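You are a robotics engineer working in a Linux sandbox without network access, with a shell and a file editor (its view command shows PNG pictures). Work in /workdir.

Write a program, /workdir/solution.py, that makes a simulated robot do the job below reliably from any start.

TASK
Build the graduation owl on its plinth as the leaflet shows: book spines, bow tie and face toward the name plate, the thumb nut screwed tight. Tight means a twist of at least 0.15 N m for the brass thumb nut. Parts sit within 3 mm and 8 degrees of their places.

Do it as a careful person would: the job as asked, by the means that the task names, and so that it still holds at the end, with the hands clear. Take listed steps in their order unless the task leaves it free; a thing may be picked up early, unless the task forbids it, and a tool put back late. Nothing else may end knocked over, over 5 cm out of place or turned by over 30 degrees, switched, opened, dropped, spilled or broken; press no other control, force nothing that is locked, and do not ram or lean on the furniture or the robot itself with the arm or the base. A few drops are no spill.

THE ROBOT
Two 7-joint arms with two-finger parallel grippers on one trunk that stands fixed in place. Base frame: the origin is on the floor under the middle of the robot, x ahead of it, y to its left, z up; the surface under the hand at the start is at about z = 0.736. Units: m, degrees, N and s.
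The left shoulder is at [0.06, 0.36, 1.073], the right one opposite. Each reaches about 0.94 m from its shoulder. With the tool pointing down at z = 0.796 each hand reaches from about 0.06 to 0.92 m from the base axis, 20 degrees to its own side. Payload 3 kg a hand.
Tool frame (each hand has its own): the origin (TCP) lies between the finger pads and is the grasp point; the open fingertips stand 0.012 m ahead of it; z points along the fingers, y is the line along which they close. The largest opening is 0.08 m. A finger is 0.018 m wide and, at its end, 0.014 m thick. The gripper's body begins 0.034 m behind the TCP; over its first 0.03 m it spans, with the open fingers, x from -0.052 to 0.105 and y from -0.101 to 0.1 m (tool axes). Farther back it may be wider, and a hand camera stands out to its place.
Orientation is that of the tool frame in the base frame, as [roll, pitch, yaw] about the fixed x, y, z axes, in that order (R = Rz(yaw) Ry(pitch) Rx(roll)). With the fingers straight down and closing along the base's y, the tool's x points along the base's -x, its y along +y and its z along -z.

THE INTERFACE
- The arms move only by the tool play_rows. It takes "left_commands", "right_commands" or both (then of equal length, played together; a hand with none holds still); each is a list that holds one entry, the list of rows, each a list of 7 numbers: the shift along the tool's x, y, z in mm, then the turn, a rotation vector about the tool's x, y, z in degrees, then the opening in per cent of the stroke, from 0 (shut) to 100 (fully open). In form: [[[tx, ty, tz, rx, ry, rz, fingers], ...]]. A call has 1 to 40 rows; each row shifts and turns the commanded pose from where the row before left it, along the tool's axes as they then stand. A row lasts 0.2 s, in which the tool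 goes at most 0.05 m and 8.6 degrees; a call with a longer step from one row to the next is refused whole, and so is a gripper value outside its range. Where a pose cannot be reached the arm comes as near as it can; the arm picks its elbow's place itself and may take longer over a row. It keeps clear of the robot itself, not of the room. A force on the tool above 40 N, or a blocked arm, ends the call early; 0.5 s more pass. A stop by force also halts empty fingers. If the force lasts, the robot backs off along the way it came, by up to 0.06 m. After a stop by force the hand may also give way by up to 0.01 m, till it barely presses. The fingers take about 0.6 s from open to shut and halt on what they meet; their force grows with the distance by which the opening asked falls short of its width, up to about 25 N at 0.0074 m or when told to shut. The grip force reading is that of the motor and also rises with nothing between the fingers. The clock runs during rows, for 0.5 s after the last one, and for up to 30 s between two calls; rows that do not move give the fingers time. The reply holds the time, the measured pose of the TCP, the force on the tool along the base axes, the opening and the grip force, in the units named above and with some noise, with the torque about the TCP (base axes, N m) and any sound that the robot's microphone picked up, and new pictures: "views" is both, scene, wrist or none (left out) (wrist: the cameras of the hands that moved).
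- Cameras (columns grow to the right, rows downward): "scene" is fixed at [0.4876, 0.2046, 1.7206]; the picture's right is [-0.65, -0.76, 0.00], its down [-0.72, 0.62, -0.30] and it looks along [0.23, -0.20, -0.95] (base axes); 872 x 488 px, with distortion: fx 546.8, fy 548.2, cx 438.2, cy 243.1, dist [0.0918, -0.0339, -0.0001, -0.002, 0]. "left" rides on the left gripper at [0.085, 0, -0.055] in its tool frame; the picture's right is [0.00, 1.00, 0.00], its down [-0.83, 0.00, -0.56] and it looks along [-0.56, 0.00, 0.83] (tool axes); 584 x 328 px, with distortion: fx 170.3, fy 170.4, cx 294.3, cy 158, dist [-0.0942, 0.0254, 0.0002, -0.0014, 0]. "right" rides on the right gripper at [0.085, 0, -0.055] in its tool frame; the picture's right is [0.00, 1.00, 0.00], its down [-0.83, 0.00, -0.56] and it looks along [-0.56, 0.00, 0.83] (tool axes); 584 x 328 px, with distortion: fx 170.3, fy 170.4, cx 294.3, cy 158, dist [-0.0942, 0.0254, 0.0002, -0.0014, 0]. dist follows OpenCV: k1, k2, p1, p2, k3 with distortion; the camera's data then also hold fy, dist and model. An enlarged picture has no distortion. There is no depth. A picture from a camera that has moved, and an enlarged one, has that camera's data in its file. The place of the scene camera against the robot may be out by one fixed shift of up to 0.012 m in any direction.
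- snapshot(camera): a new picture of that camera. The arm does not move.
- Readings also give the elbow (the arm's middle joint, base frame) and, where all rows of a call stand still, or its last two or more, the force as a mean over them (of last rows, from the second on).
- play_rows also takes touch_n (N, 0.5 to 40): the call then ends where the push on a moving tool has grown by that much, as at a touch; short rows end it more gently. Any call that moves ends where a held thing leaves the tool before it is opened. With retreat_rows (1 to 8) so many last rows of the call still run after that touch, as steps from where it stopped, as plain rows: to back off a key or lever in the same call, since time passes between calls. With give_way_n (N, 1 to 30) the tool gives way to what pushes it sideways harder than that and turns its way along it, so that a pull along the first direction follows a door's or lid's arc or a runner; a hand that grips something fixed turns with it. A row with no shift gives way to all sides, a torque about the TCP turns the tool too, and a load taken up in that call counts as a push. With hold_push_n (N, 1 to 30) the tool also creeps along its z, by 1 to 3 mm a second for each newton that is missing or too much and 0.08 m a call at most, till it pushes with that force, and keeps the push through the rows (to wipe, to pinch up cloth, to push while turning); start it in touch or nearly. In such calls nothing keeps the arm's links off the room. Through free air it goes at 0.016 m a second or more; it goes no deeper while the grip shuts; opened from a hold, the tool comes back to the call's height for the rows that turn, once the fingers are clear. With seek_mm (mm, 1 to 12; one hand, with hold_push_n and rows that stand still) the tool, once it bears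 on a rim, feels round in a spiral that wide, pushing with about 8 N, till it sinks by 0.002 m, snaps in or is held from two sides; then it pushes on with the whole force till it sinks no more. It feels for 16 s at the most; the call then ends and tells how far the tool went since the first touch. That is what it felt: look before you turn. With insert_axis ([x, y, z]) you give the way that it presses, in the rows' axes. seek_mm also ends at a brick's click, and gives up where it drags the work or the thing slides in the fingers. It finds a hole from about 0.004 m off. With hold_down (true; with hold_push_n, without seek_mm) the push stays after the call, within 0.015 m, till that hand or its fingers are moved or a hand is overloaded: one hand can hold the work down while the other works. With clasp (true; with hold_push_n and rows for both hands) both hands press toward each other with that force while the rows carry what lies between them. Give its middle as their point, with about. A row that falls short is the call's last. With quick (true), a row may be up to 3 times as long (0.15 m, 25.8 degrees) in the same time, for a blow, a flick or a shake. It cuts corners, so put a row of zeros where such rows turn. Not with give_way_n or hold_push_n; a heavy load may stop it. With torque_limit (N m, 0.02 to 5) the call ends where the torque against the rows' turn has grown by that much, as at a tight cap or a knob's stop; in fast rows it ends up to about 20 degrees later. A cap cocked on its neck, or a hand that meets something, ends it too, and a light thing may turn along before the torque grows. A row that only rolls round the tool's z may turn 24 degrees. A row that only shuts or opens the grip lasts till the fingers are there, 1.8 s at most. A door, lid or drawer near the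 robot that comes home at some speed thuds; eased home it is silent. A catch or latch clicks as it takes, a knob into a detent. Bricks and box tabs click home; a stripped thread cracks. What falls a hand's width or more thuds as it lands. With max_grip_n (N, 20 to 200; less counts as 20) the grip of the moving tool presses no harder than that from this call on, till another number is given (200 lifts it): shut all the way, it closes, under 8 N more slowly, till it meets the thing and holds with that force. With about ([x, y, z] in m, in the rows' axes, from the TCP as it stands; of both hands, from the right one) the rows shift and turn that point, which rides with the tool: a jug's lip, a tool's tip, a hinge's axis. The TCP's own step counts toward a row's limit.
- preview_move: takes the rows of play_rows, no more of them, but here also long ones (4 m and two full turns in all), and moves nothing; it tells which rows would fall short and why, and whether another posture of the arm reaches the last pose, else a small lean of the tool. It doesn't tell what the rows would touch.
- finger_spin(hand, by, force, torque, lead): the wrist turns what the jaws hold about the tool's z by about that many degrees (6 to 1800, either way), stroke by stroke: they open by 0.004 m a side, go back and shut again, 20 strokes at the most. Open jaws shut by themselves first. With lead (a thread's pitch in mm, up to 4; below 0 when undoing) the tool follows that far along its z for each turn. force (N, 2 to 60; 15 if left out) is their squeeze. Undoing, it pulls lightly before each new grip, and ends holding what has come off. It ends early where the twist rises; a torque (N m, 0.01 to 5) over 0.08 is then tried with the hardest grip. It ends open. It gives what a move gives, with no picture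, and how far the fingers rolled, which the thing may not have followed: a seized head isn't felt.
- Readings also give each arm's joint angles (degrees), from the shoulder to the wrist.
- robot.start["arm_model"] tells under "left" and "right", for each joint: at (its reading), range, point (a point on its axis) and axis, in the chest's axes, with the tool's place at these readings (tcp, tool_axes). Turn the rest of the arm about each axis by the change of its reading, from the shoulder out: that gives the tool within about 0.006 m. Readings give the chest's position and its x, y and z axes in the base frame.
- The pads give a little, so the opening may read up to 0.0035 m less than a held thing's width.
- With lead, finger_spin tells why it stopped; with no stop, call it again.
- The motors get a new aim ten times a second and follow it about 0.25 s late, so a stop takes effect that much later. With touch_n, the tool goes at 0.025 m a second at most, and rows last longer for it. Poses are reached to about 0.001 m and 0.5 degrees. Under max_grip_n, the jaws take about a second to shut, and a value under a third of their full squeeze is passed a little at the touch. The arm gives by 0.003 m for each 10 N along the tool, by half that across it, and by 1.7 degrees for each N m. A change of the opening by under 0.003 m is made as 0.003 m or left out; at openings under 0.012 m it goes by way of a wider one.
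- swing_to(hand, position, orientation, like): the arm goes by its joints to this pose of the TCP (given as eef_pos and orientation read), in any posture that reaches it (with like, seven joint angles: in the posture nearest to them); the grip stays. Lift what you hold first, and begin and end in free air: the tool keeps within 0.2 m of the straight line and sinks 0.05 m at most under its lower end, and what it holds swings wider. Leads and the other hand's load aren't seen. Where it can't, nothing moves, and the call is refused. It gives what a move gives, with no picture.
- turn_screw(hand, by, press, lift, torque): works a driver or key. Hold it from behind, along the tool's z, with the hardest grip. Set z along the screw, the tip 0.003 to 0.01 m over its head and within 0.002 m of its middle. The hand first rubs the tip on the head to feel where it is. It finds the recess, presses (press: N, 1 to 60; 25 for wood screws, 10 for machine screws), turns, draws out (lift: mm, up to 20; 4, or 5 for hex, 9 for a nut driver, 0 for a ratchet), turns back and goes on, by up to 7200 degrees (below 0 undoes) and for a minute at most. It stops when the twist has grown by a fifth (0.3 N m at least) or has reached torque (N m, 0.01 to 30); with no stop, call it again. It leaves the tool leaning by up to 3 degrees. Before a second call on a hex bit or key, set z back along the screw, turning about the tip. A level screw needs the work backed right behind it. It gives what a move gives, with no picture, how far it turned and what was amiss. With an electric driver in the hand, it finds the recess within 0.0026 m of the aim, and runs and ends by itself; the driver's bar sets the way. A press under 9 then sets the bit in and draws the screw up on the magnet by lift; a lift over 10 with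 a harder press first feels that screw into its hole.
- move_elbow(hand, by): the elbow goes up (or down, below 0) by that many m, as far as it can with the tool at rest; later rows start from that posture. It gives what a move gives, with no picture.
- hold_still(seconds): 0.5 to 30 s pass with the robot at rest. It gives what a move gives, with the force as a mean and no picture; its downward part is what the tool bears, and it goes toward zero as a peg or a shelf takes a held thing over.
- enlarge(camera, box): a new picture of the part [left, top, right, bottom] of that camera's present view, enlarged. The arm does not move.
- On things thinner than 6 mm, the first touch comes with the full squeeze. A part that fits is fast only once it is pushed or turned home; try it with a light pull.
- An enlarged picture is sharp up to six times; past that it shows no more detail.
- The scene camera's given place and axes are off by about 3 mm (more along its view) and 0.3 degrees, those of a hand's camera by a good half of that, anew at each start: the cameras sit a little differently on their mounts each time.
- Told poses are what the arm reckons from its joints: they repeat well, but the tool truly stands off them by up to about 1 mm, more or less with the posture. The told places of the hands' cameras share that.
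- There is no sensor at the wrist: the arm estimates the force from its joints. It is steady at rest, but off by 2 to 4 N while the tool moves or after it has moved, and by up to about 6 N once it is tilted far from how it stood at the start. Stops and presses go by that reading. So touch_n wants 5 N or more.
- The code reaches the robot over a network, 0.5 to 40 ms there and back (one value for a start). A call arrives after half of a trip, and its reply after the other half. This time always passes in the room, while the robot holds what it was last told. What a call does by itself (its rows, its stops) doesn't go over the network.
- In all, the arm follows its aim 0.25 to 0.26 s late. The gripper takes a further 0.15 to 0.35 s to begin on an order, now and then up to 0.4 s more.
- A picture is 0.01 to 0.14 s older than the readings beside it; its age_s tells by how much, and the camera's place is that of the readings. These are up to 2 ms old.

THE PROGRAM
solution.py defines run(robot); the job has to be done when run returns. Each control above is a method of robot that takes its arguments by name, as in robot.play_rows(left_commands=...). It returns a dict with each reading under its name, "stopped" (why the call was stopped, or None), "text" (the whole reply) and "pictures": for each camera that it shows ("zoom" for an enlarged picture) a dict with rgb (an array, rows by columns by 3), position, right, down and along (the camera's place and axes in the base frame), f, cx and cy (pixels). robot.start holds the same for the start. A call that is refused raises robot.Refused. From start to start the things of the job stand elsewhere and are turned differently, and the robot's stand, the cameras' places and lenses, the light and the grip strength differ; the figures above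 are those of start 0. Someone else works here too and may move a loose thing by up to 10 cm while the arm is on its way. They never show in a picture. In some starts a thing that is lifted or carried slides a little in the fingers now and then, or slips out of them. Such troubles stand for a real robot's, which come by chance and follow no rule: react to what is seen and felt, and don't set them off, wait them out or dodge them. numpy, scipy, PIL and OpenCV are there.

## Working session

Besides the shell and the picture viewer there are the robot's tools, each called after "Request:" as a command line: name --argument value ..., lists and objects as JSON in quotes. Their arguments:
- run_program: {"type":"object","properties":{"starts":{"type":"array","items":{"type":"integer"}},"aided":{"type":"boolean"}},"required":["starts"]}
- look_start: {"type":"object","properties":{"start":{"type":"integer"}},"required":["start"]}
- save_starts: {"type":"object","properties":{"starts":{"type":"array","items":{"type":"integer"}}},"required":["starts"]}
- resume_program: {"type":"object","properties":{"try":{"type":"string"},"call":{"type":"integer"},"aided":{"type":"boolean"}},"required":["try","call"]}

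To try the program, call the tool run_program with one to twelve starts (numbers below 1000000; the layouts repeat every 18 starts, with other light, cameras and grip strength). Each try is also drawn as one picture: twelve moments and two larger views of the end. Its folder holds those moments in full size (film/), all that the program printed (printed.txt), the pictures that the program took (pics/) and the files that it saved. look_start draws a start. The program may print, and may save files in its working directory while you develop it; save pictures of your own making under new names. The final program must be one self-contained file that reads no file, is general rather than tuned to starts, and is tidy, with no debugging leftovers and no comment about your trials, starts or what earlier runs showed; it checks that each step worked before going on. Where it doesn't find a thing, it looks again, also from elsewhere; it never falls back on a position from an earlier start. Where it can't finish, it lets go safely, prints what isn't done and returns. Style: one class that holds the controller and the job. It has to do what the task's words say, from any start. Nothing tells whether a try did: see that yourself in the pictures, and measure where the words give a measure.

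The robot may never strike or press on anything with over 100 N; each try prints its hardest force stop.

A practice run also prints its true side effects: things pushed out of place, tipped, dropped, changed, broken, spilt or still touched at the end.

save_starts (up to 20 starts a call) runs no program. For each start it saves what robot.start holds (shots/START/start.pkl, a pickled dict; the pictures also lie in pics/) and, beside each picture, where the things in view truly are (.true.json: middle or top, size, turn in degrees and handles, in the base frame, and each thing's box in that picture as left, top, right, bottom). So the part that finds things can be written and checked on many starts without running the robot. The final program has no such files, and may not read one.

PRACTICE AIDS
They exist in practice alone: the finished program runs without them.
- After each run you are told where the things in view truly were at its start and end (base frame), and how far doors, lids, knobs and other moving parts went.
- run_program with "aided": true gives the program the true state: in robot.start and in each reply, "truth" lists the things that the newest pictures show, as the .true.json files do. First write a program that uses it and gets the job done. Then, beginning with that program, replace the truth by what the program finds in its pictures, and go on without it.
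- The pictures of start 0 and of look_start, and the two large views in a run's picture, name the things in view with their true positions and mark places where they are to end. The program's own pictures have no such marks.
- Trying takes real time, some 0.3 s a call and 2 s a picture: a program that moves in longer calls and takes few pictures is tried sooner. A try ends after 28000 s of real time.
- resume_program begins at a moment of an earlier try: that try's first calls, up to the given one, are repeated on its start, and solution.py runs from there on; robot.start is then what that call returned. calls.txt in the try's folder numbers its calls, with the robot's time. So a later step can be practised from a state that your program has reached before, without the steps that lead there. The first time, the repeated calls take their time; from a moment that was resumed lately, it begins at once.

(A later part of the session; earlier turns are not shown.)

```bash
cd /workdir; cat src/c_see.py src/d_find.py
```

```text
def likeness(rgb, limits):
    """How well colours agree with a paint's limits, from 0 to 1."""
    middle, spread, pale, rich, dark, bright = np.moveaxis(limits, -1, 0)
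    veil = np.float32(0.1) * (dark == 0)[..., None]  # in the pitch dark, colour is only grain
    hue, saturation, value = np.moveaxis(cv2.cvtColor(rgb + veil, cv2.COLOR_RGB2HSV), -1, 0)
    slack = np.minimum.reduce([1.2 - abs((hue - middle + 180) % 360 - 180) / spread,
                               (saturation - pale) / (0.01 + 0.25 * pale) + (pale == 0),
                               (rich - saturation) / (0.03 + 0.12 * rich) + (rich == 1),
                               (value - dark) / (0.03 + 0.2 * dark), (bright - value) / (0.2 * bright)])
    return np.clip(0.5 + slack, 0, 1)


def painted(view, paint, pixels):
    """The likeness of a paint at some pixels of a view."""
    if paint not in view.maps:
        like, light = likeness(view.rgb, view.palette[paint]), view.rgb[..., 1]
        if paint == PAINT["brass"]:  # a glint or a sheen counts neither for nor against
            like = np.maximum(like, 0.5 * (light > 1.25))
        if paint == PAINT["black"]:
            like = np.minimum(like, 1 - 0.5 * (light > 0.7))
        view.maps[paint] = np.uint8(255 * like)
    return sample(view.maps[paint], pixels) / np.float32(255)


def unscreened(view, pixels):
    """1 for pixels at which a view shows the room, 0 where it shows nothing or the robot's own hand."""
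    if "open" not in view.maps:
        mask = (view.rgb.max(-1) > 0).astype(np.uint8)
        for form, pose in view.screens:
            for piece in form.solids:
                outline = np.clip(project(view, placed(pose, piece.corners)), -1e4, 1e4)
                cv2.fillConvexPoly(mask, cv2.convexHull(outline.astype(np.int32)), 0)
        view.maps["open"] = cv2.erode(mask, np.ones((5, 5)))
    return np.float32(sample(view.maps["open"], pixels))


# ---------------------------------------------------------------- finding and measuring

def colour_score(form, pose, view, moves=np.zeros((1, 3)), others=(), cells=26):
    """Compares a shape's paints with a view, at each of some small moves. Gives the area that
    agrees less the area that does not, for each move, and the area in sight."""
    middle = placed(pose, form.middle[None])
    depth = (middle[0] - view.position) @ view.axes[2]
    if depth < 0.03:
        return np.zeros(len(moves)), 0.0
    outline = np.clip(project(view, placed(pose, form.corners)), -0.2 * view.size, 1.2 * view.size)
    cell = max(np.sqrt(np.prod(np.ptp(outline, axis=0))) / cells, 0.7)
    low, high = outline.min(0) - 2.5 * cell, outline.max(0) + 3 * cell
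    pixels = np.stack(np.meshgrid(*[np.arange(a, b, cell) for a, b in zip(low, high)]), -1)
    rays = rays_at(view, pixels.reshape(-1, 2))
    reach, paint, _ = cast([(form, pose)], view.position, rays)
    clear = cast(others, view.position, rays)[0] >= reach
    paint, clear = paint.reshape(pixels.shape[:2]), clear.reshape(pixels.shape[:2])
    around = ndimage.binary_dilation(paint >= 0, iterations=3) & ~ndimage.binary_dilation(paint >= 0)
    slides = (project(view, middle + moves) - project(view, middle))[:, None]
    main, score, area = form.solids[0].paint, np.zeros(len(moves)), 0.0
    for colour in np.unique(paint):
        chosen = clear & (around if colour < 0 else paint == colour)
        if colour == PAINT["any"] or not chosen.any():
            continue
        spots = pixels[chosen] + slides
        seen = unscreened(view, spots)
        if colour < 0:
            score -= (seen * np.maximum(2 * painted(view, main, spots) - 1, 0)).sum(1) * (paint >= 0).sum() / around.sum()
            continue
        seen *= 0.3 if colour == PAINT["white"] else 1  # the table passes for white as well
        area += seen.sum(1).mean()
        if colour == PAINT["hole"]:
            score += 2 * (seen * (1 - 2 * painted(view, main, spots))).sum(1)
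        else:
            score += (seen * (2 * painted(view, colour, spots) - 1)).sum(1)
    size = (cell / view.f) ** 2 * depth ** 3 / norm(middle[0] - view.position)
    return score * size, area * size


def agreement(form, pose, views, others=(), cells=26):
    """colour_score summed over views."""
    pairs = [colour_score(form, pose, view, others=others, cells=cells) for view in views]
    return sum(score[0] for score, _ in pairs), sum(area for _, area in pairs) + 1e-9


def sweep(form, poses, views, span, others=()):
    """Slides each pose over the table to where the colours agree best; best first."""
    steps = np.linspace(-span, span, 11)
    moves = np.array([(x, y, 0) for x in steps for y in steps])
    found, areas = [], []
    for pose in poses:
        pairs = [colour_score(form, pose, view, moves, others, 18) for view in views]
        score = sum(s for s, _ in pairs)
        areas.append(sum(a for _, a in pairs))
        found.append((score.max(), shift(*moves[score.argmax()]) @ pose))
    return sorted(((s / (np.mean(areas) + 1e-9), p) for s, p in found), key=lambda pair: -pair[0])


def visible_edges(form, pose, view, others, most=350):
    """Points on those edges of a shape that a view should show, their normals in the picture
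    and the paints on their two sides."""
    points = placed(pose, form.rim[:, 0])
    along, first, second = (form.rim[:, k] @ pose[:3, :3].T for k in (1, 2, 3))
    rays = unit(points - view.position)
    a, b = dot(first, rays), dot(second, rays)
    shown = (a * b < 0) | ((dot(first, second) < 0.8) & (np.maximum(a, b) < -0.05))
    keep = np.flatnonzero(shown & within(view, project(view, points), 4))
    keep = keep[::len(keep) // most + 1]
    points, along = points[keep], along[keep]
    pixels = project(view, points)
    across = unit(project(view, points + along * MM) - pixels)[:, ::-1] * (1, -1)
    depth = (points - view.position) @ view.axes[2]
    aside = across * (view.f * MM / depth)[:, None]
    rays = rays_at(view, np.vstack([pixels - 0.25 * aside, pixels + 0.25 * aside, pixels]))
    reach, paint, normal = (np.split(v, 3) for v in cast([(form, pose)], view.position, rays))
    rays = rays_at(view, np.vstack([pixels - 1.2 * aside, pixels + 1.2 * aside]))
    front, behind = (np.split(v, 2) for v in cast([*others, *view.screens], view.position, rays)[:2])
    step = abs(np.minimum(reach[0], 9) - np.minimum(reach[1], 9)) > 2.5 * MM
    keep = ((reach[2] > depth - 0.4 * MM) & (np.minimum(*front) > depth - 4 * MM)
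            & ((paint[0] != paint[1]) | (dot(normal[0], normal[1]) < 0.9) | step))
    wooden = (np.array(paint[:2]) < 0) & (np.array(behind) == PAINT["wood"])  # much like a wing in colour
    return points[keep], across[keep], *np.where(wooden, behind, paint[:2])[:, keep]


def edge_marks(form, pose, view, others, reach):
    """Looks across each visible edge for steps in the picture. Gives, a row for each point:
    how the point moves with the pose, where the steps lie (both in pixels), how well each
    step suits the edge, the pixels to a metre and the error to expect in pixels."""
    points, across, before, after = visible_edges(form, pose, view, others)
    if len(points) < 6:
        return None
    local = (points - view.position) @ view.axes.T
    scale, pixels = view.f / local[:, 2], project(view, points)
    half = int(min(reach * np.median(scale), 60)) + 7
    line = pixels[:, None] + np.arange(-half, half + 1)[:, None] * across[:, None]
    sideways = across[:, None, ::-1] * (1, -1)
    rgb = sum(sample(view.rgb, line + k * sideways) for k in (-1.5, 0, 1.5)) / 3
    smooth = ndimage.gaussian_filter1d(rgb, 1.0, axis=1)
    slope = ndimage.gaussian_filter1d(rgb, 1.0, axis=1, order=1)
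    steep, contrast = norm(slope, axis=-1), norm(slope / (smooth + 0.15), axis=-1)
    known = [((p >= 0) & (p < PAINT["hole"]))[:, None] for p in (before, after)]
    first, second = (likeness(rgb, view.palette[paint, None]) for paint in (before, after))
    suits = ((0.25 + 0.75 * np.where(known[0], first, 1 - second)[:, :-6])
             * (0.25 + 0.75 * np.where(known[1], second, 1 - first)[:, 6:]))
    darkening = slope[:, 3:-3].sum(-1) < 0
    for paint, like, darker in ((before, first[:, :-6], ~darkening), (after, second[:, 6:], darkening)):
        suits = np.maximum(suits, (paint == PAINT["black"])[:, None] * like * darker)
    left, mid, right = steep[:, 2:-4], steep[:, 3:-3], steep[:, 4:-2]
    crisp = contrast[:, 3:-3] ** 2 / (contrast[:, 3:-3] ** 2 + 0.05 ** 2)
    worth = suits * crisp * (mid > left) * (mid >= right) * within(view, line[:, 3:-3], 3)
    where = np.arange(3 - half, half - 2) + np.clip((right - left) / (4 * mid - 2 * left - 2 * right + 1e-9), -1, 1)
    best = np.argsort(-worth, axis=1)[:, :4]
    push = scale[:, None] * np.c_[across, -dot(across, local[:, :2]) / local[:, 2]] @ view.axes
    lever = cross(points - placed(pose, form.middle[None]), push)
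    noise = np.sqrt(0.8 ** 2 + (0.002 * view.f) ** 2 + (0.2 * MM * scale) ** 2)
    return np.c_[push, lever], np.take_along_axis(where, best, 1), np.take_along_axis(worth, best, 1), scale, noise


def fit(form, pose, views, slack, others=(), reach=4 * MM, frame=np.eye(4)):
    """Moves a shape till its edges lie on those of the views. slack is how far it is expected to
    be off: along (mm) and about (degrees) the frame's axes. Gives the pose and the share of
    the edges that were found."""
    start, share, axes = pose, 0.0, np.kron(np.eye(2), frame[:3, :3])
    stiffness = axes / np.r_[np.multiply(slack[:3], MM), np.radians(slack[3:])] ** 2 @ axes.T
    for reach in (reach, max(reach / 2.5, 1.2 * MM), 0.8 * MM):
        marks = [m for m in (edge_marks(form, pose, view, others, reach) for view in views) if m]
        if not marks:
            return pose, 0.0
        rates, where, worth, scale, noise = (np.concatenate(column) for column in zip(*marks))
        middle = placed(pose, form.middle[None])[0]
        off = np.r_[middle - placed(start, form.middle[None])[0], np.radians(rotvec(pose @ inv(start)))]
        step = np.zeros(6)
        for width in np.geomspace(0.6 * reach, 0.1 * MM, 10):
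            blur = np.hypot(noise, width * scale)
            odds = worth * np.exp(-0.5 * ((where - (rates @ step)[:, None]) / blur[:, None]) ** 2)
            total = odds.sum(1) + 1e-9
            weight = total / (total + 0.3) / (blur * noise) * min(1, 40 * len(marks) / len(scale))
            step = np.linalg.solve(rates.T * weight @ rates + stiffness,
                                   rates.T @ (weight * dot(odds, where) / total) - stiffness @ off)
        pose = shift(*(middle + step[:3])) @ turn(np.degrees(step[3:])) @ shift(*-middle) @ pose
        share = odds.max(1).mean()
    return pose, share


def settle(name, pose, table):
    """The resting pose that a measured pose is close to, else that pose itself."""
    form = SHAPES[name]
    up = max((pose[:3, :3] @ rest[2, :3] for rest in RESTS[name]), key=lambda axis: axis[2])
    middle = placed(pose, form.middle[None])[0]
    flat = shift(*middle) @ turn(cross(up, Z), np.degrees(1)) @ shift(*-middle) @ pose
    over = placed(flat, form.corners)[:, 2].min() - table
    return shift(z=-over) @ flat if up[2] > 0.997 and abs(over) < 3 * MM else pose


def grade(form, pose, views, others, slack, reach=4 * MM, frame=np.eye(4)):
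    """Fits a pose and rates it by its edges and its colours: about 1 to 1.7 for the real thing."""
    pose, share = fit(form, pose, views, slack, others, reach, frame)
    score, area = agreement(form, pose, views, others)
    return 1.5 * share + 0.6 * score / area, pose


def locate(name, guesses, views, others, span, form=None):
    """The best fit of a thing among rough guesses that may be off by span, and its grade."""
    form, tried, starts = form or SHAPES[name], [], []
    slack = (8, 8, 3, 12, 12, 20) if "wing" in name else (8, 8, 2, 1, 1, 20)
    ranked = sweep(form, guesses, views, span, others)
    for score, pose in ranked:
        if len(tried) < 6 and score > max(ranked[0][0] - 0.3, -0.3) and not any(near(pose, p, 1, 20) for p in starts):
            starts.append(pose)
            tried.append(grade(form, pose, views, others, slack, max(5 * MM, form.radius / 16)))
    quality, pose = max(tried, key=lambda pair: pair[0], default=(-1, guesses[0]))
    if quality > 0.5 and name in LOOK_ALIKE:
        return grade(form, facing(name, form, pose, views, others)[0], views, others, slack)
    return quality, pose


def facing(name, form, pose, views, others):
    """Of the turns in which a thing looks much alike, the one that the views favour, and the
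    area in square millimetres by which they do."""
    poses = [pose @ turn(Z, angle) for angle in range(0, 360, LOOK_ALIKE[name])]
    scores = [agreement(form, p, views, others, 70)[0] for p in poses]
    return poses[int(np.argmax(scores))], np.diff(sorted(scores))[-1] / MM ** 2


def ground_map(views, paint, height, stride=1):
    """For each view and each cell of the table, the likeness of a paint at that height, and
    whether the view shows the cell."""
    points = np.dstack([GRID[::stride, ::stride], np.full(GRID[::stride, ::stride].shape[:2], height)])
    pixels = [project(view, points) for view in views]
    return (np.array([painted(view, paint, p) for view, p in zip(views, pixels)]),
            np.array([unscreened(view, p) for view, p in zip(views, pixels)]))


def consensus(views, paint, height, stride=1):
    like, seen = ground_map(views, paint, height, stride)
    return ((like * seen).sum(0) / np.maximum(seen.sum(0), min(2, len(views)))) ** 3


def table_height(views):
    """The height at which the views agree on the books, made exact by their edges."""
    books = [name for name in SHAPES if "book" in name]
    heights = np.arange(0.66, 0.84, 0.004)
    overlap = [sum(consensus(views, SHAPES[name].solids[0].paint, z, 2).sum() for name in books) for z in heights]
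    rough, found = map_table(views, heights[np.argmax(overlap)] - 14 * MM), []
    for name in books:
        quality, pose = search(name, SHAPES[name], views, rough, {}, RESTS[name][:1])
        if quality > 0.5:
            quality, pose = grade(SHAPES[name], pose, views, (), (8, 8, 15, 0.2, 0.2, 5), 6 * MM)
            found += [pose[2, 3]] * bool(quality > FOUND)
    return float(np.median(found)) if found else None


def map_table(views, height):
    """The table's height and maps of it: what some view shows in its grey, what is bare table,
    what is bulky or lies off the table, and what is covered but has table before and beside it."""
    like, seen = ground_map(views, PAINT["table"], height)
    clear = (like * seen).max(0)
    bulky = cv2.morphologyEx(np.uint8(clear < 0.5), cv2.MORPH_OPEN, np.ones((44, 44)))
    bulky = ndimage.binary_fill_holes(cv2.morphologyEx(bulky, cv2.MORPH_CLOSE, np.ones((44, 44))))
    patches = ndimage.label(widen(np.uint8(clear < 0.5), 12 * MM) == 0)[0]
    bare = widen(np.uint8(patches == 1 + np.bincount(patches.ravel(), minlength=2)[1:].argmax()), 12 * MM)
    covered = np.maximum.accumulate(bare, 0) & np.maximum.accumulate(bare[:, ::-1], 1)[:, ::-1] & ~bare
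    return Record(z=height, clear=clear, bare=bare > 0, bulky=widen(np.uint8(bulky), 8 * MM) > 0,
                  covered=covered > 0)


def search(name, form, views, table, known, rests):
    """Looks for a thing all over the table, away from the known things."""
    seed = form.solids[0]
    centre = seed.corners.mean(0)
    radius = norm((seed.corners - centre)[:, :2], axis=1).max() / CELL
    like = consensus(views, seed.paint, table.z + np.median([placed(r, centre[None])[0, 2] for r in rests]))
    like[table.bulky] = 0
    if form is not SHAPES[name]:  # the plinth, hidden under its parts
        like = 1 - table.clear
    others = [(SHAPES[other], pose) for other, pose in known.items()]
    like[widen(relief(others, below=table.z + 20 * MM), 10 * MM) > 0] = 0
    y, x = np.ogrid[-40:41, -40:41]
    ring = (abs(np.hypot(x, y) - radius - 4) < 2).astype(np.float32)
    merit = (ndimage.gaussian_filter(like, 0.4 * radius) - cv2.filter2D(like, -1, ring / ring.sum())) \
        * cv2.filter2D(table.clear, -1, ring / ring.sum()) ** 2
    peaks = np.argwhere((merit == ndimage.maximum_filter(merit, 15)) & (merit > 0.02))
    best = (-1, None)
    for i, j in sorted(peaks, key=lambda peak: -merit[tuple(peak)])[:4]:
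        closest = best_views(views, np.r_[GRID[i, j], table.z + 15 * MM])
        quality, pose = locate(name, turned_about(name, GRID[i, j], table.z, rests), closest, others, 11 * MM, form)
        middle = placed(pose, form.middle[None])
        if quality > best[0] and all(norm(placed(p, f.middle[None]) - middle) > 15 * MM for f, p in others):
            best = quality, pose
        if best[0] > SURE:
            break
    return best


def best_views(views, point, count=3):
    """The nearest views that show a point."""
    showing = [view for view in views if unscreened(view, project(view, point + box(1, 1, 1) * 15 * MM)).mean() > 0.7]
    return sorted(showing, key=lambda view: norm(view.position - point))[:count] or views[:1]


def turned_about(name, place, table, rests):
    """Poses of a thing in all its turns, with its main piece over a place on the table."""
    centre = SHAPES[name].solids[0].corners.mean(0)
    poses = [turn(Z, yaw) @ rest for rest in rests
             for yaw in range(0, SYMMETRY.get(name, 360) if abs(rest[2, 2]) > 0.99 else 360, 15)]
    return [shift(*(place - placed(pose, centre[None])[0, :2]), table) @ pose for pose in poses]


def find_leaflet(views, table):
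    """The leaflet at the back of the table, by the bright line along its foot, and the share of that line that shows."""
    pixels = [project(view, np.dstack([GRID, np.full(GRID.shape[:2], table.z + 4 * MM)])) for view in views]
    seen = np.array([unscreened(view, p) for view, p in zip(views, pixels)])
    light = (seen * [sample(view.rgb, p).min(-1) for view, p in zip(views, pixels)]).sum(0) / (seen.sum(0) + 1e-3)
    step = np.clip((np.roll(light, -2, 0) - np.roll(light, 2, 0)) / 0.12, 0, 1)
    step *= np.roll(table.bare, 5, 0) & (GRID[..., 0] > GRID[..., 0].mean())
    found = []
    for yaw in range(-110, -69):
        along, across, _ = np.moveaxis(np.dstack(np.mgrid[-40:41, -100:101, :1][..., 0]) @ turn(Z, yaw)[:3, :3], -1, 0)
        foot = np.clip(1 - abs(across), 0, 1) * np.where(abs(along) * CELL < 0.21, 1, -1) * CELL / 0.42
        match = cv2.filter2D(step, -1, foot, borderType=cv2.BORDER_CONSTANT)
        place = GRID[np.unravel_index(match.argmax(), match.shape)]
        found.append((match.max(), shift(*place, table.z) @ turn(Z, yaw)))
    return max(found, key=lambda pair: pair[0])


def widen(heights, margin):
    size = 2 * int(round(margin / CELL)) + 1
    return cv2.dilate(heights, cv2.getStructuringElement(cv2.MORPH_ELLIPSE, (size, size)))


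def relief(things, below=np.inf):
    """The height of (shape, pose) pairs over each cell of the table's grid; 0 where there is none."""
    heights = np.zeros(GRID.shape[:2], np.float32)
    pieces = [placed(pose, piece.corners) for form, pose in things for piece in form.solids]
    for corners in sorted(pieces, key=lambda c: c[:, 2].max()):
        if corners[:, 2].min() < below:
            cells = np.round((corners[:, 1::-1] - GRID[0, 0, ::-1]) / CELL * 16).astype(np.int32)
            cv2.fillConvexPoly(heights, cv2.convexHull(cells), float(corners[:, 2].max()), shift=4)
    return heights
```

```bash
cd /workdir; cat src/e_plan.py
```

```text
# ---------------------------------------------------------------- reach and clearance

DOWN = turn(Y, 180)  # fingers down, the camera toward -x
SIDE = {"left": 1, "right": -1}
OTHER = {"left": "right", "right": "left"}
HIGH = 1.04  # a height of the tool that clears all that stands on the table
SWAY = 0.045  # how far the forearm may be from where it would be with the elbow up
NEAREST_WALL = 0.55  # the room is free at least this far to the left
PARK = {hand: shift(0.41, 0.38 * SIDE[hand], HIGH) @ DOWN for hand in HANDS}
PALM = shape(*hand_shape(0).solids[4:])
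FOREARM = shape(solid("any", np.vstack([lathe([(50, -115), (50, 115)], 8)[:, [0, 2, 1]], lathe([(58, -390)], 8)]), 0))


def forearm_pose(shoulder, tools):
    """Where the forearm of an arm with its elbow up is for tool poses: at the wrist, y along
    the wrist's hinge and z pointing away from the elbow."""
    upper, lower = 0.3266, 0.3928
    axis = tools[..., :3, 2]
    hub = tools[..., :3, 3] - 0.207 * axis - shoulder
    hinge = unit(cross(Z, hub))
    for _ in range(6):
        wrist = hub - 0.088 * unit(cross(axis, hinge))
        span, plane = norm(wrist, axis=-1), unit(cross(Z, wrist))
        dip = np.arccos(np.clip((span ** 2 + lower ** 2 - upper ** 2) / (2 * span * lower), -1, 1)) + 0.2116
        along = unit(wrist) * np.cos(dip)[..., None] + unit(cross(plane, wrist)) * np.sin(dip)[..., None]
        straight = np.clip(dot(along, axis), 0, 1)[..., None] ** 2  # near a straight wrist the elbow helps out
        hinge = unit(cross(along, axis) + 0.8 * straight * plane + 0.3 * hinge)
    poses, across = np.array(tools), unit(cross(hinge, along))
    poses[..., :3, :] = np.stack([across, cross(along, across), along, wrist + shoulder], -1)
    return poses


def crowding(hand, joints, wall):
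    """How near joints are to the other hand at rest or to a wall on the left; over 1 is too near."""
    apart = norm(joints[..., :2] - PARK[OTHER[hand]][:2, 3], axis=-1)
    wall = np.maximum(NEAREST_WALL, wall - 0.14 * abs(0.8 - joints[..., 0]))  # it may run askew
    return np.maximum((0.45 - apart) / 0.17, (joints[..., 1] + 0.18 - wall) / 0.06)


def strain(hand, shoulder, tools, wall):
    """How hard tool poses are for an arm: 0 is easy, infinite is out of reach or crowded."""
    arm = forearm_pose(shoulder, tools)
    hinge, along, wrist = (arm[..., :3, k] for k in (1, 2, 3))
    axis, point = tools[..., :3, 2], tools[..., :3, 3]
    span, out = norm(wrist - shoulder, axis=-1), unit(cross(axis, hinge))
    twist = np.degrees(np.arccos(np.clip(dot(hinge, unit(cross(Z, wrist - shoulder))), -1, 1)))
    flex = np.degrees(np.arctan2(dot(cross(along, axis), hinge), dot(along, axis)))
    roll = SIDE[hand] * np.degrees(np.arctan2(-dot(tools[..., :3, 1], out), -dot(tools[..., :3, 0], out)))
    joints = np.array([point - 0.06 * axis, point - 0.207 * axis, wrist])
    used = [(span - 0.64) / 0.074, (0.4 - span) / 0.12, (twist - 45) / 85, (abs(flex - 73) - 48) / 50,
            (abs((roll + 225) % 360 - 180) - 120) / 36, crowding(hand, joints, wall).max(0), 20 * axis[..., 2]]
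    used = np.maximum(used, 0)
    cocked = np.maximum(axis[..., 2] - along[..., 2] + 0.05, 0) * np.maximum(dot(along, axis), 0)
    flat = np.maximum(axis[..., 2] + 0.55, 0)
    return np.where(used.max(0) < 1, (2 * used ** 3 + 6 * used ** 12).sum(0) + 9 * cocked + 40 * flat ** 2, np.inf)


def kinematics(model, angles):
    """The tool's pose, and a point and the axis of each joint, for joint angles; in the chest's axes."""
    link, points, axes = np.eye(4), [], []
    for point, axis, angle in zip(np.array(model["point"]), np.array(model["axis"]), angles - model["at"]):
        points.append(link[:3, :3] @ point + link[:3, 3])
        axes.append(link[:3, :3] @ axis)
        link = link @ shift(*point) @ turn(axis, angle) @ shift(*-point)
    tool = shift(*model["tcp"])
    tool[:3, :3] = np.transpose(model["tool_axes"])
    return link @ tool, np.array(points), np.array(axes)


def rehearse(model, angles, way):
    """Follows tool poses with the least motion of the joints, as the arm does. Gives, for each pose,
    the miss, how near (in degrees) each joint is to its end, and the place of the elbow."""
    angles, (low, high) = np.array(angles, float), np.transpose(model["range"])
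    misses, spare, elbows = [], [], []
    for goal in way:
        for _ in range(3):
            tool, points, axes = kinematics(model, angles)
            rates = np.r_[cross(axes, tool[:3, 3] - points).T, 0.3 * axes.T]
            miss = np.r_[goal[:3, 3] - tool[:3, 3], 0.3 * np.radians(rotvec(goal @ inv(tool)))]
            angles += np.degrees(rates.T @ np.linalg.solve(rates @ rates.T + 2e-4 * np.eye(6), miss))
        misses.append(norm(miss))
        spare.append(np.minimum(angles - low, high - angles))
        elbows.append(points[3])
    return np.array(misses), np.array(spare), np.array(elbows)


def tilt_of(tool):
    """The turn about a level axis that leans the tool from straight down, as a rotation vector."""
    return unit(cross(-Z, tool[:3, 2])) * np.degrees(np.arccos(np.clip(-tool[2, 2], -1, 1)))


def swings(start, goal):
    """The two straight ways between tool poses, spinning one way round or the other, in small steps."""
    first, last = tilt_of(start), tilt_of(goal)
    upright = turn(-first) @ shift(*-start[:3, 3]) @ start
    short = rotvec(turn(-last) @ goal @ inv(upright))[2]
    for spin in (short, short - np.copysign(360, short)):
        count = 2 * int(max(gap(start, goal)[0] / 0.04, np.hypot(spin, norm(last - first)) / 7.5) + 1)
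        yield np.array([shift(*(start[:3, 3] + s * (goal[:3, 3] - start[:3, 3]))) @ turn(first + s * (last - first))
                        @ turn(Z, s * spin) @ upright for s in np.linspace(0, 1, count + 1)])


def summit(things):
    """The highest point of (shape, pose) pairs over each small patch of the table."""
    points = np.vstack([placed(pose, form.skin) for form, pose in things])
    points = points[np.argsort(-points[:, 2])]
    return points[np.unique(np.round(points[:, :2] / (2 * MM)) @ (1, 4096), return_index=True)[1]]


def rise_needed(things, cloud, floor, margin):
    """How far (shape, pose) pairs have to go up (below 0: may go down) to stay above a floor and
    above a cloud of points, keeping a margin."""
    need = -np.inf
    for form, pose in things:
        corners = placed(pose, form.corners)
        need = max(need, floor + margin - corners[:, 2].min())
        nearby = under(cloud, corners, margin)
        for piece in form.solids:
            points = under(nearby, placed(pose, piece.corners), margin)
            if len(points):
                normals = piece.planes[:, :3] @ pose[:3, :3].T
                slope = normals[:, 2:] + 1e-9
                meet = (normals @ (points - pose[:3, 3]).T + piece.planes[:, 3:] - margin) / slope
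                first, last = meet[slope[:, 0] > 0].max(0), meet[slope[:, 0] < 0].min(0)
                need = last.max(where=last > first, initial=need)
    return need


def under(cloud, corners, margin):
    low, high = corners.min(0) - margin, corners.max(0) + margin
    x, y = cloud[:, 0], cloud[:, 1]
    return cloud[(x > low[0]) & (x < high[0]) & (y > low[1]) & (y < high[1])]


# ---------------------------------------------------------------- grips and seats

def grip(yaw, lean, height, width, out=0.0, ahead=3.0, cost=0.0, skew=np.eye(4)):
    """A grip on a part. The fingers close along the part's y, turned by yaw, on a point at that
    height, out from its axis and ahead of the TCP. They lean about that line (above 0: the
    camera goes up). Opened, they clear its width."""
    pose = at(z=height) @ skew @ turn(Z, yaw) @ at(out) @ DOWN @ turn(Y, lean) @ at(z=-ahead)
    return Record(pose=pose, width=width, cost=cost + 2 * (lean < -20))


def grips_for(name):
    leans = (-70, -50, -32, -18, 0, 20, 35, 43, 50, 70)
    if "book" in name:
        length, width = np.ptp(SHAPES[name].corners, axis=0)[:2] / MM
        sides = [(0, width, 31, 0, 0), (90, length, 17, 3, 1)][:1 + (length < 77)]
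        return [grip(yaw + half, lean, 8, span, out, ahead, cost) for yaw, span, end, ahead, cost in sides
                for half in (0, 180) for lean in leans for out in (-end, 0, end) if out * lean >= 0]
    if name == "body":
        return [grip(yaw, lean, 30, 55, 0, 4, abs(lean) / 100) for yaw in range(0, 360, 20) for lean in leans]
    if name == "head":
        return [grip(yaw + half, lean, 22, 56, 0, 4, 2 * (abs(yaw) > 20) + abs(lean) / 100)
                for half in (90, 270) for yaw in (0, 16, -16, 60, -60) for lean in leans]
    if name == "collar":
        return [grip(yaw, lean, 6, 42, cost=3, skew=at(y=-7.4)) for yaw in (0, 180) for lean in leans] + [
            grip(yaw + half, lean, 6, 27.2) for half in (90, 270) for yaw in range(-28, 29, 14) for lean in leans]
    if name == "mortarboard":
        return [grip(yaw, lean, 14, 56, out, cost=abs(lean) / 100) for yaw in range(0, 360, 90) for lean in leans
                for out in (-17, 0, 17) if out * lean > 0 or not out]
    if name == "tassel":
        return [grip(yaw + half, lean, 3, 20.8, -0.15 * np.sign(lean) * max(0, 45 - abs(lean)),
                     cost=min(abs(lean) / 15, 5) + abs(yaw) / 100) for half in (0, 180)
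                for yaw in (0, 20, -20, 40, -40) for lean in range(-75, 76, 15)]
    if name == "nut":
        return [grip(yaw, lean, 5, 25) for yaw in range(0, 360, 15) for lean in leans]
    if name == "plinth":
        return [grip(yaw, lean, height, width, 0, 2, cost + abs(lean) / 30) for yaw in range(0, 360, 90)
                for lean in (-40, -20, 0, 20, 40) for height, width, cost in ((168, 10, 0), (178, 10, 15), (194, 5, 30))]
    skews = [(np.eye(4), 0)] + [(turn(axis, 15), 3) for axis in (X, -X, Z, -Z)]
    return [grip(yaw, lean, 29.4, 36, out * (abs(lean) > 30), 4, cost, skew)
            for yaw, out in ((0, 2), (180, -2)) for lean in range(-114, 121, 12) for skew, cost in skews]


def clear_of_table(name, grips):
    """The grips, and raised copies of those whose fingertips would touch the table as the part rests on it."""
    keep, ups = (1.5 if name == "tassel" or "wing" in name else 2.5) * MM, np.array(RESTS[name])[:, 2]
    for grip in grips:
        tips = placed(grip.pose, box(9.5, grip.width / 2, (-6.5, 12)) * MM)
        lifts = np.maximum(0, keep - (tips @ ups[:, :3].T).min(0) - ups[:, 3])
        _, tilted, steep = (ups[:, :3] @ grip.pose[:3, :3]).T
        offered = (steep < -0.55) & (abs(tilted) < 0.1)
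        for lift in {tuple(lift) for lift in (lifts[:, None] * ups[:, :3] + 0.0)[offered]} or [(0, 0, 0)]:
            yield Record(pose=shift(*lift) @ grip.pose, width=grip.width, cost=grip.cost)


GRIPS = {name: list(clear_of_table(name, grips_for(name))) for name in SHAPES if name not in ("leaflet", "stand")}
HOOKS = [turn(Z, yaw) @ at(SLOT - TAB, 0, -BRIDGE) for yaw in (0, 180)]  # wings in a pair of slots
SEATS = {  # the parts' places on the plinth, in the leaflet's order
    "red book": [at(z=14)], "green book": [at(z=30)], "blue book": [at(z=46)], "body": [at(z=62)],
    "wing": [at(z=114) @ hook for hook in HOOKS], "second wing": [at(z=114) @ hook for hook in HOOKS],
    "collar": [at(z=114)], "head": [at(z=126)],
    "mortarboard": [at(z=166) @ turn(Z, yaw) for yaw in range(0, 360, 90)],
    "tassel": [at(z=182) @ turn(Z, -20)],
    "nut": [at(z=188) @ turn(Z, yaw) for yaw in range(0, 360, 30)],
}
FALLS = dict.fromkeys(("wing", "second wing", "tassel", "nut"), 0.3)  # the fall in mm that costs 1, else 3
PLAY = {"wing": 10, "second wing": 10, "nut": 20}  # by how many degrees a seated part may seem to be off, else 7
REGRIP = 7  # what it costs to put a thing down and grip it anew
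OWL = {name: seats[name == "second wing"] for name, seats in SEATS.items()}


def owl_shape(built):
    """The plinth with some parts as one shape, without the faint edges between the books."""
    return shape(*[solid(list(PAINT)[piece.paint], placed(pose, piece.corners) / MM,
                         3 if len(piece.rim) and "book" not in name else 0)
                   for name, pose in {"plinth": np.eye(4), **built}.items() for piece in SHAPES[name].solids])


@lru_cache(None)
def seating_grips(name):
    """The grips by which a part can be taken all the way to its place on the owl."""
    before = list(OWL)[:list(OWL).index(name)]
    cloud = summit([(SHAPES["plinth"], np.eye(4))] + [(SHAPES[part], OWL[part]) for part in before])
    return [grip for grip in GRIPS[name] if (name != "nut" or grip.pose[2, 2] < -0.999) and all(
        rise_needed([(hand_shape(min(80, round(grip.width + extra))), OWL[name] @ grip.pose)], cloud, 0, MM)
        < 2 * FALLS.get(name, 3) * MM for extra in (0, 12))]


def landings(name, in_hand):
    """Tool poses in which a held part may be let go just over the origin, and what each costs.
    It is to come to lie as nearly upright as it can; a wing, with its tab down."""
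    form, wanted = SHAPES[name], X if "wing" in name else Z
    tools = np.array([DOWN @ turn(Y, lean) for lean in range(-48, 67, 3)])
    parts = tools @ in_hand
    own, hands = placed(parts, form.corners)[..., 2].min(1), placed(tools, hand_shape(80).corners)[..., 2].min(1)
    fall = np.maximum(own - hands + 2 * MM, 0)
    tools[:, :3, 3] = np.c_[-placed(parts, form.middle[None])[:, 0, :2], fall - own]
    ends = toppled(form, parts[:, 2, :3])
    askew = ndimage.maximum_filter1d(np.arccos(0.9999 * ends @ wanted), 5)
    return tools, 20 * askew + 6 * norm(ends - parts[:, 2, :3], axis=1) + fall / (2 * MM)


def makeshift_grips(name, pose, table):
    """Grips straight across a part as it lies, for when no proper grip will do. They cost by how
    squarely the fingers meet it and by how well it can be laid down again."""
    skin = placed(pose, SHAPES[name].skin)
    for piece, yaw, lean in itertools.product(matter(SHAPES[name])[:2], range(0, 360, 10), (-34, -15, 10, 35, 51)):
        centre = placed(pose, piece.corners).mean(0)
        lowest = table - placed(DOWN @ turn(Y, lean), box(9.5, 0, 12) * MM)[:, 2].min() + 2 * MM
        frame = shift(*centre[:2], max(lowest, centre[2] + 2 * MM, skin[:, 2].max() - 22 * MM + abs(lean) * MM / 5))
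        frame = frame @ turn(Z, yaw)
        x, y, z = placed(inv(frame @ DOWN @ turn(Y, lean)), skin).T / MM
        across, inner = (y[(abs(x) < half) & (abs(z - 2.5) < 9.5)] for half in (9.5, 5))
        if len(inner) and 4 < np.ptp(across) < 70:
            made = grip(0, lean, 0, np.ptp(across), 0, 0, skew=inv(pose) @ frame @ at(y=(across.min() + across.max()) / 2))
            made.cost += 2 * (made.width - np.ptp(inner)) + landings(name, inv(made.pose))[1].min()
            yield made


def slips_over(form, place, grip):
    """Whether the open hand can come down to a grip, and go up from it, without meeting the thing itself."""
    jaws = hand_shape(min(80, round(grip.width + 8)))
    return rise_needed([(jaws, place @ grip.pose)], placed(place, form.skin), 0, 0.5 * MM) <= 0


def cheapest_route(first, stops, last, gripping):
    """The cheapest chain of grips from a start over up to three stops to an end. first holds a cost
    for each grip, stops and last a row of them for each place. Gives the cost and, for each
    move, the grip and the place at which it ends."""
    holding, links = [first], []
    for _ in range(3 if len(stops) else 0):
        arrive = holding[-1] + stops
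        leave = arrive.min(1)[:, None] + stops + gripping + REGRIP
        holding.append(leave.min(0))
        links.append((arrive.argmin(1), leave.argmin(0)))
    totals = np.array(holding)[:, None] + last
    moves, end, choice = np.unravel_index(totals.argmin(), totals.shape)
    route = [(choice, end)]
    for came_with, came_from in reversed(links[:moves]):
        stop = came_from[route[0][0]]
        route.insert(0, (came_with[stop], stop))
    return totals.min(), route
```

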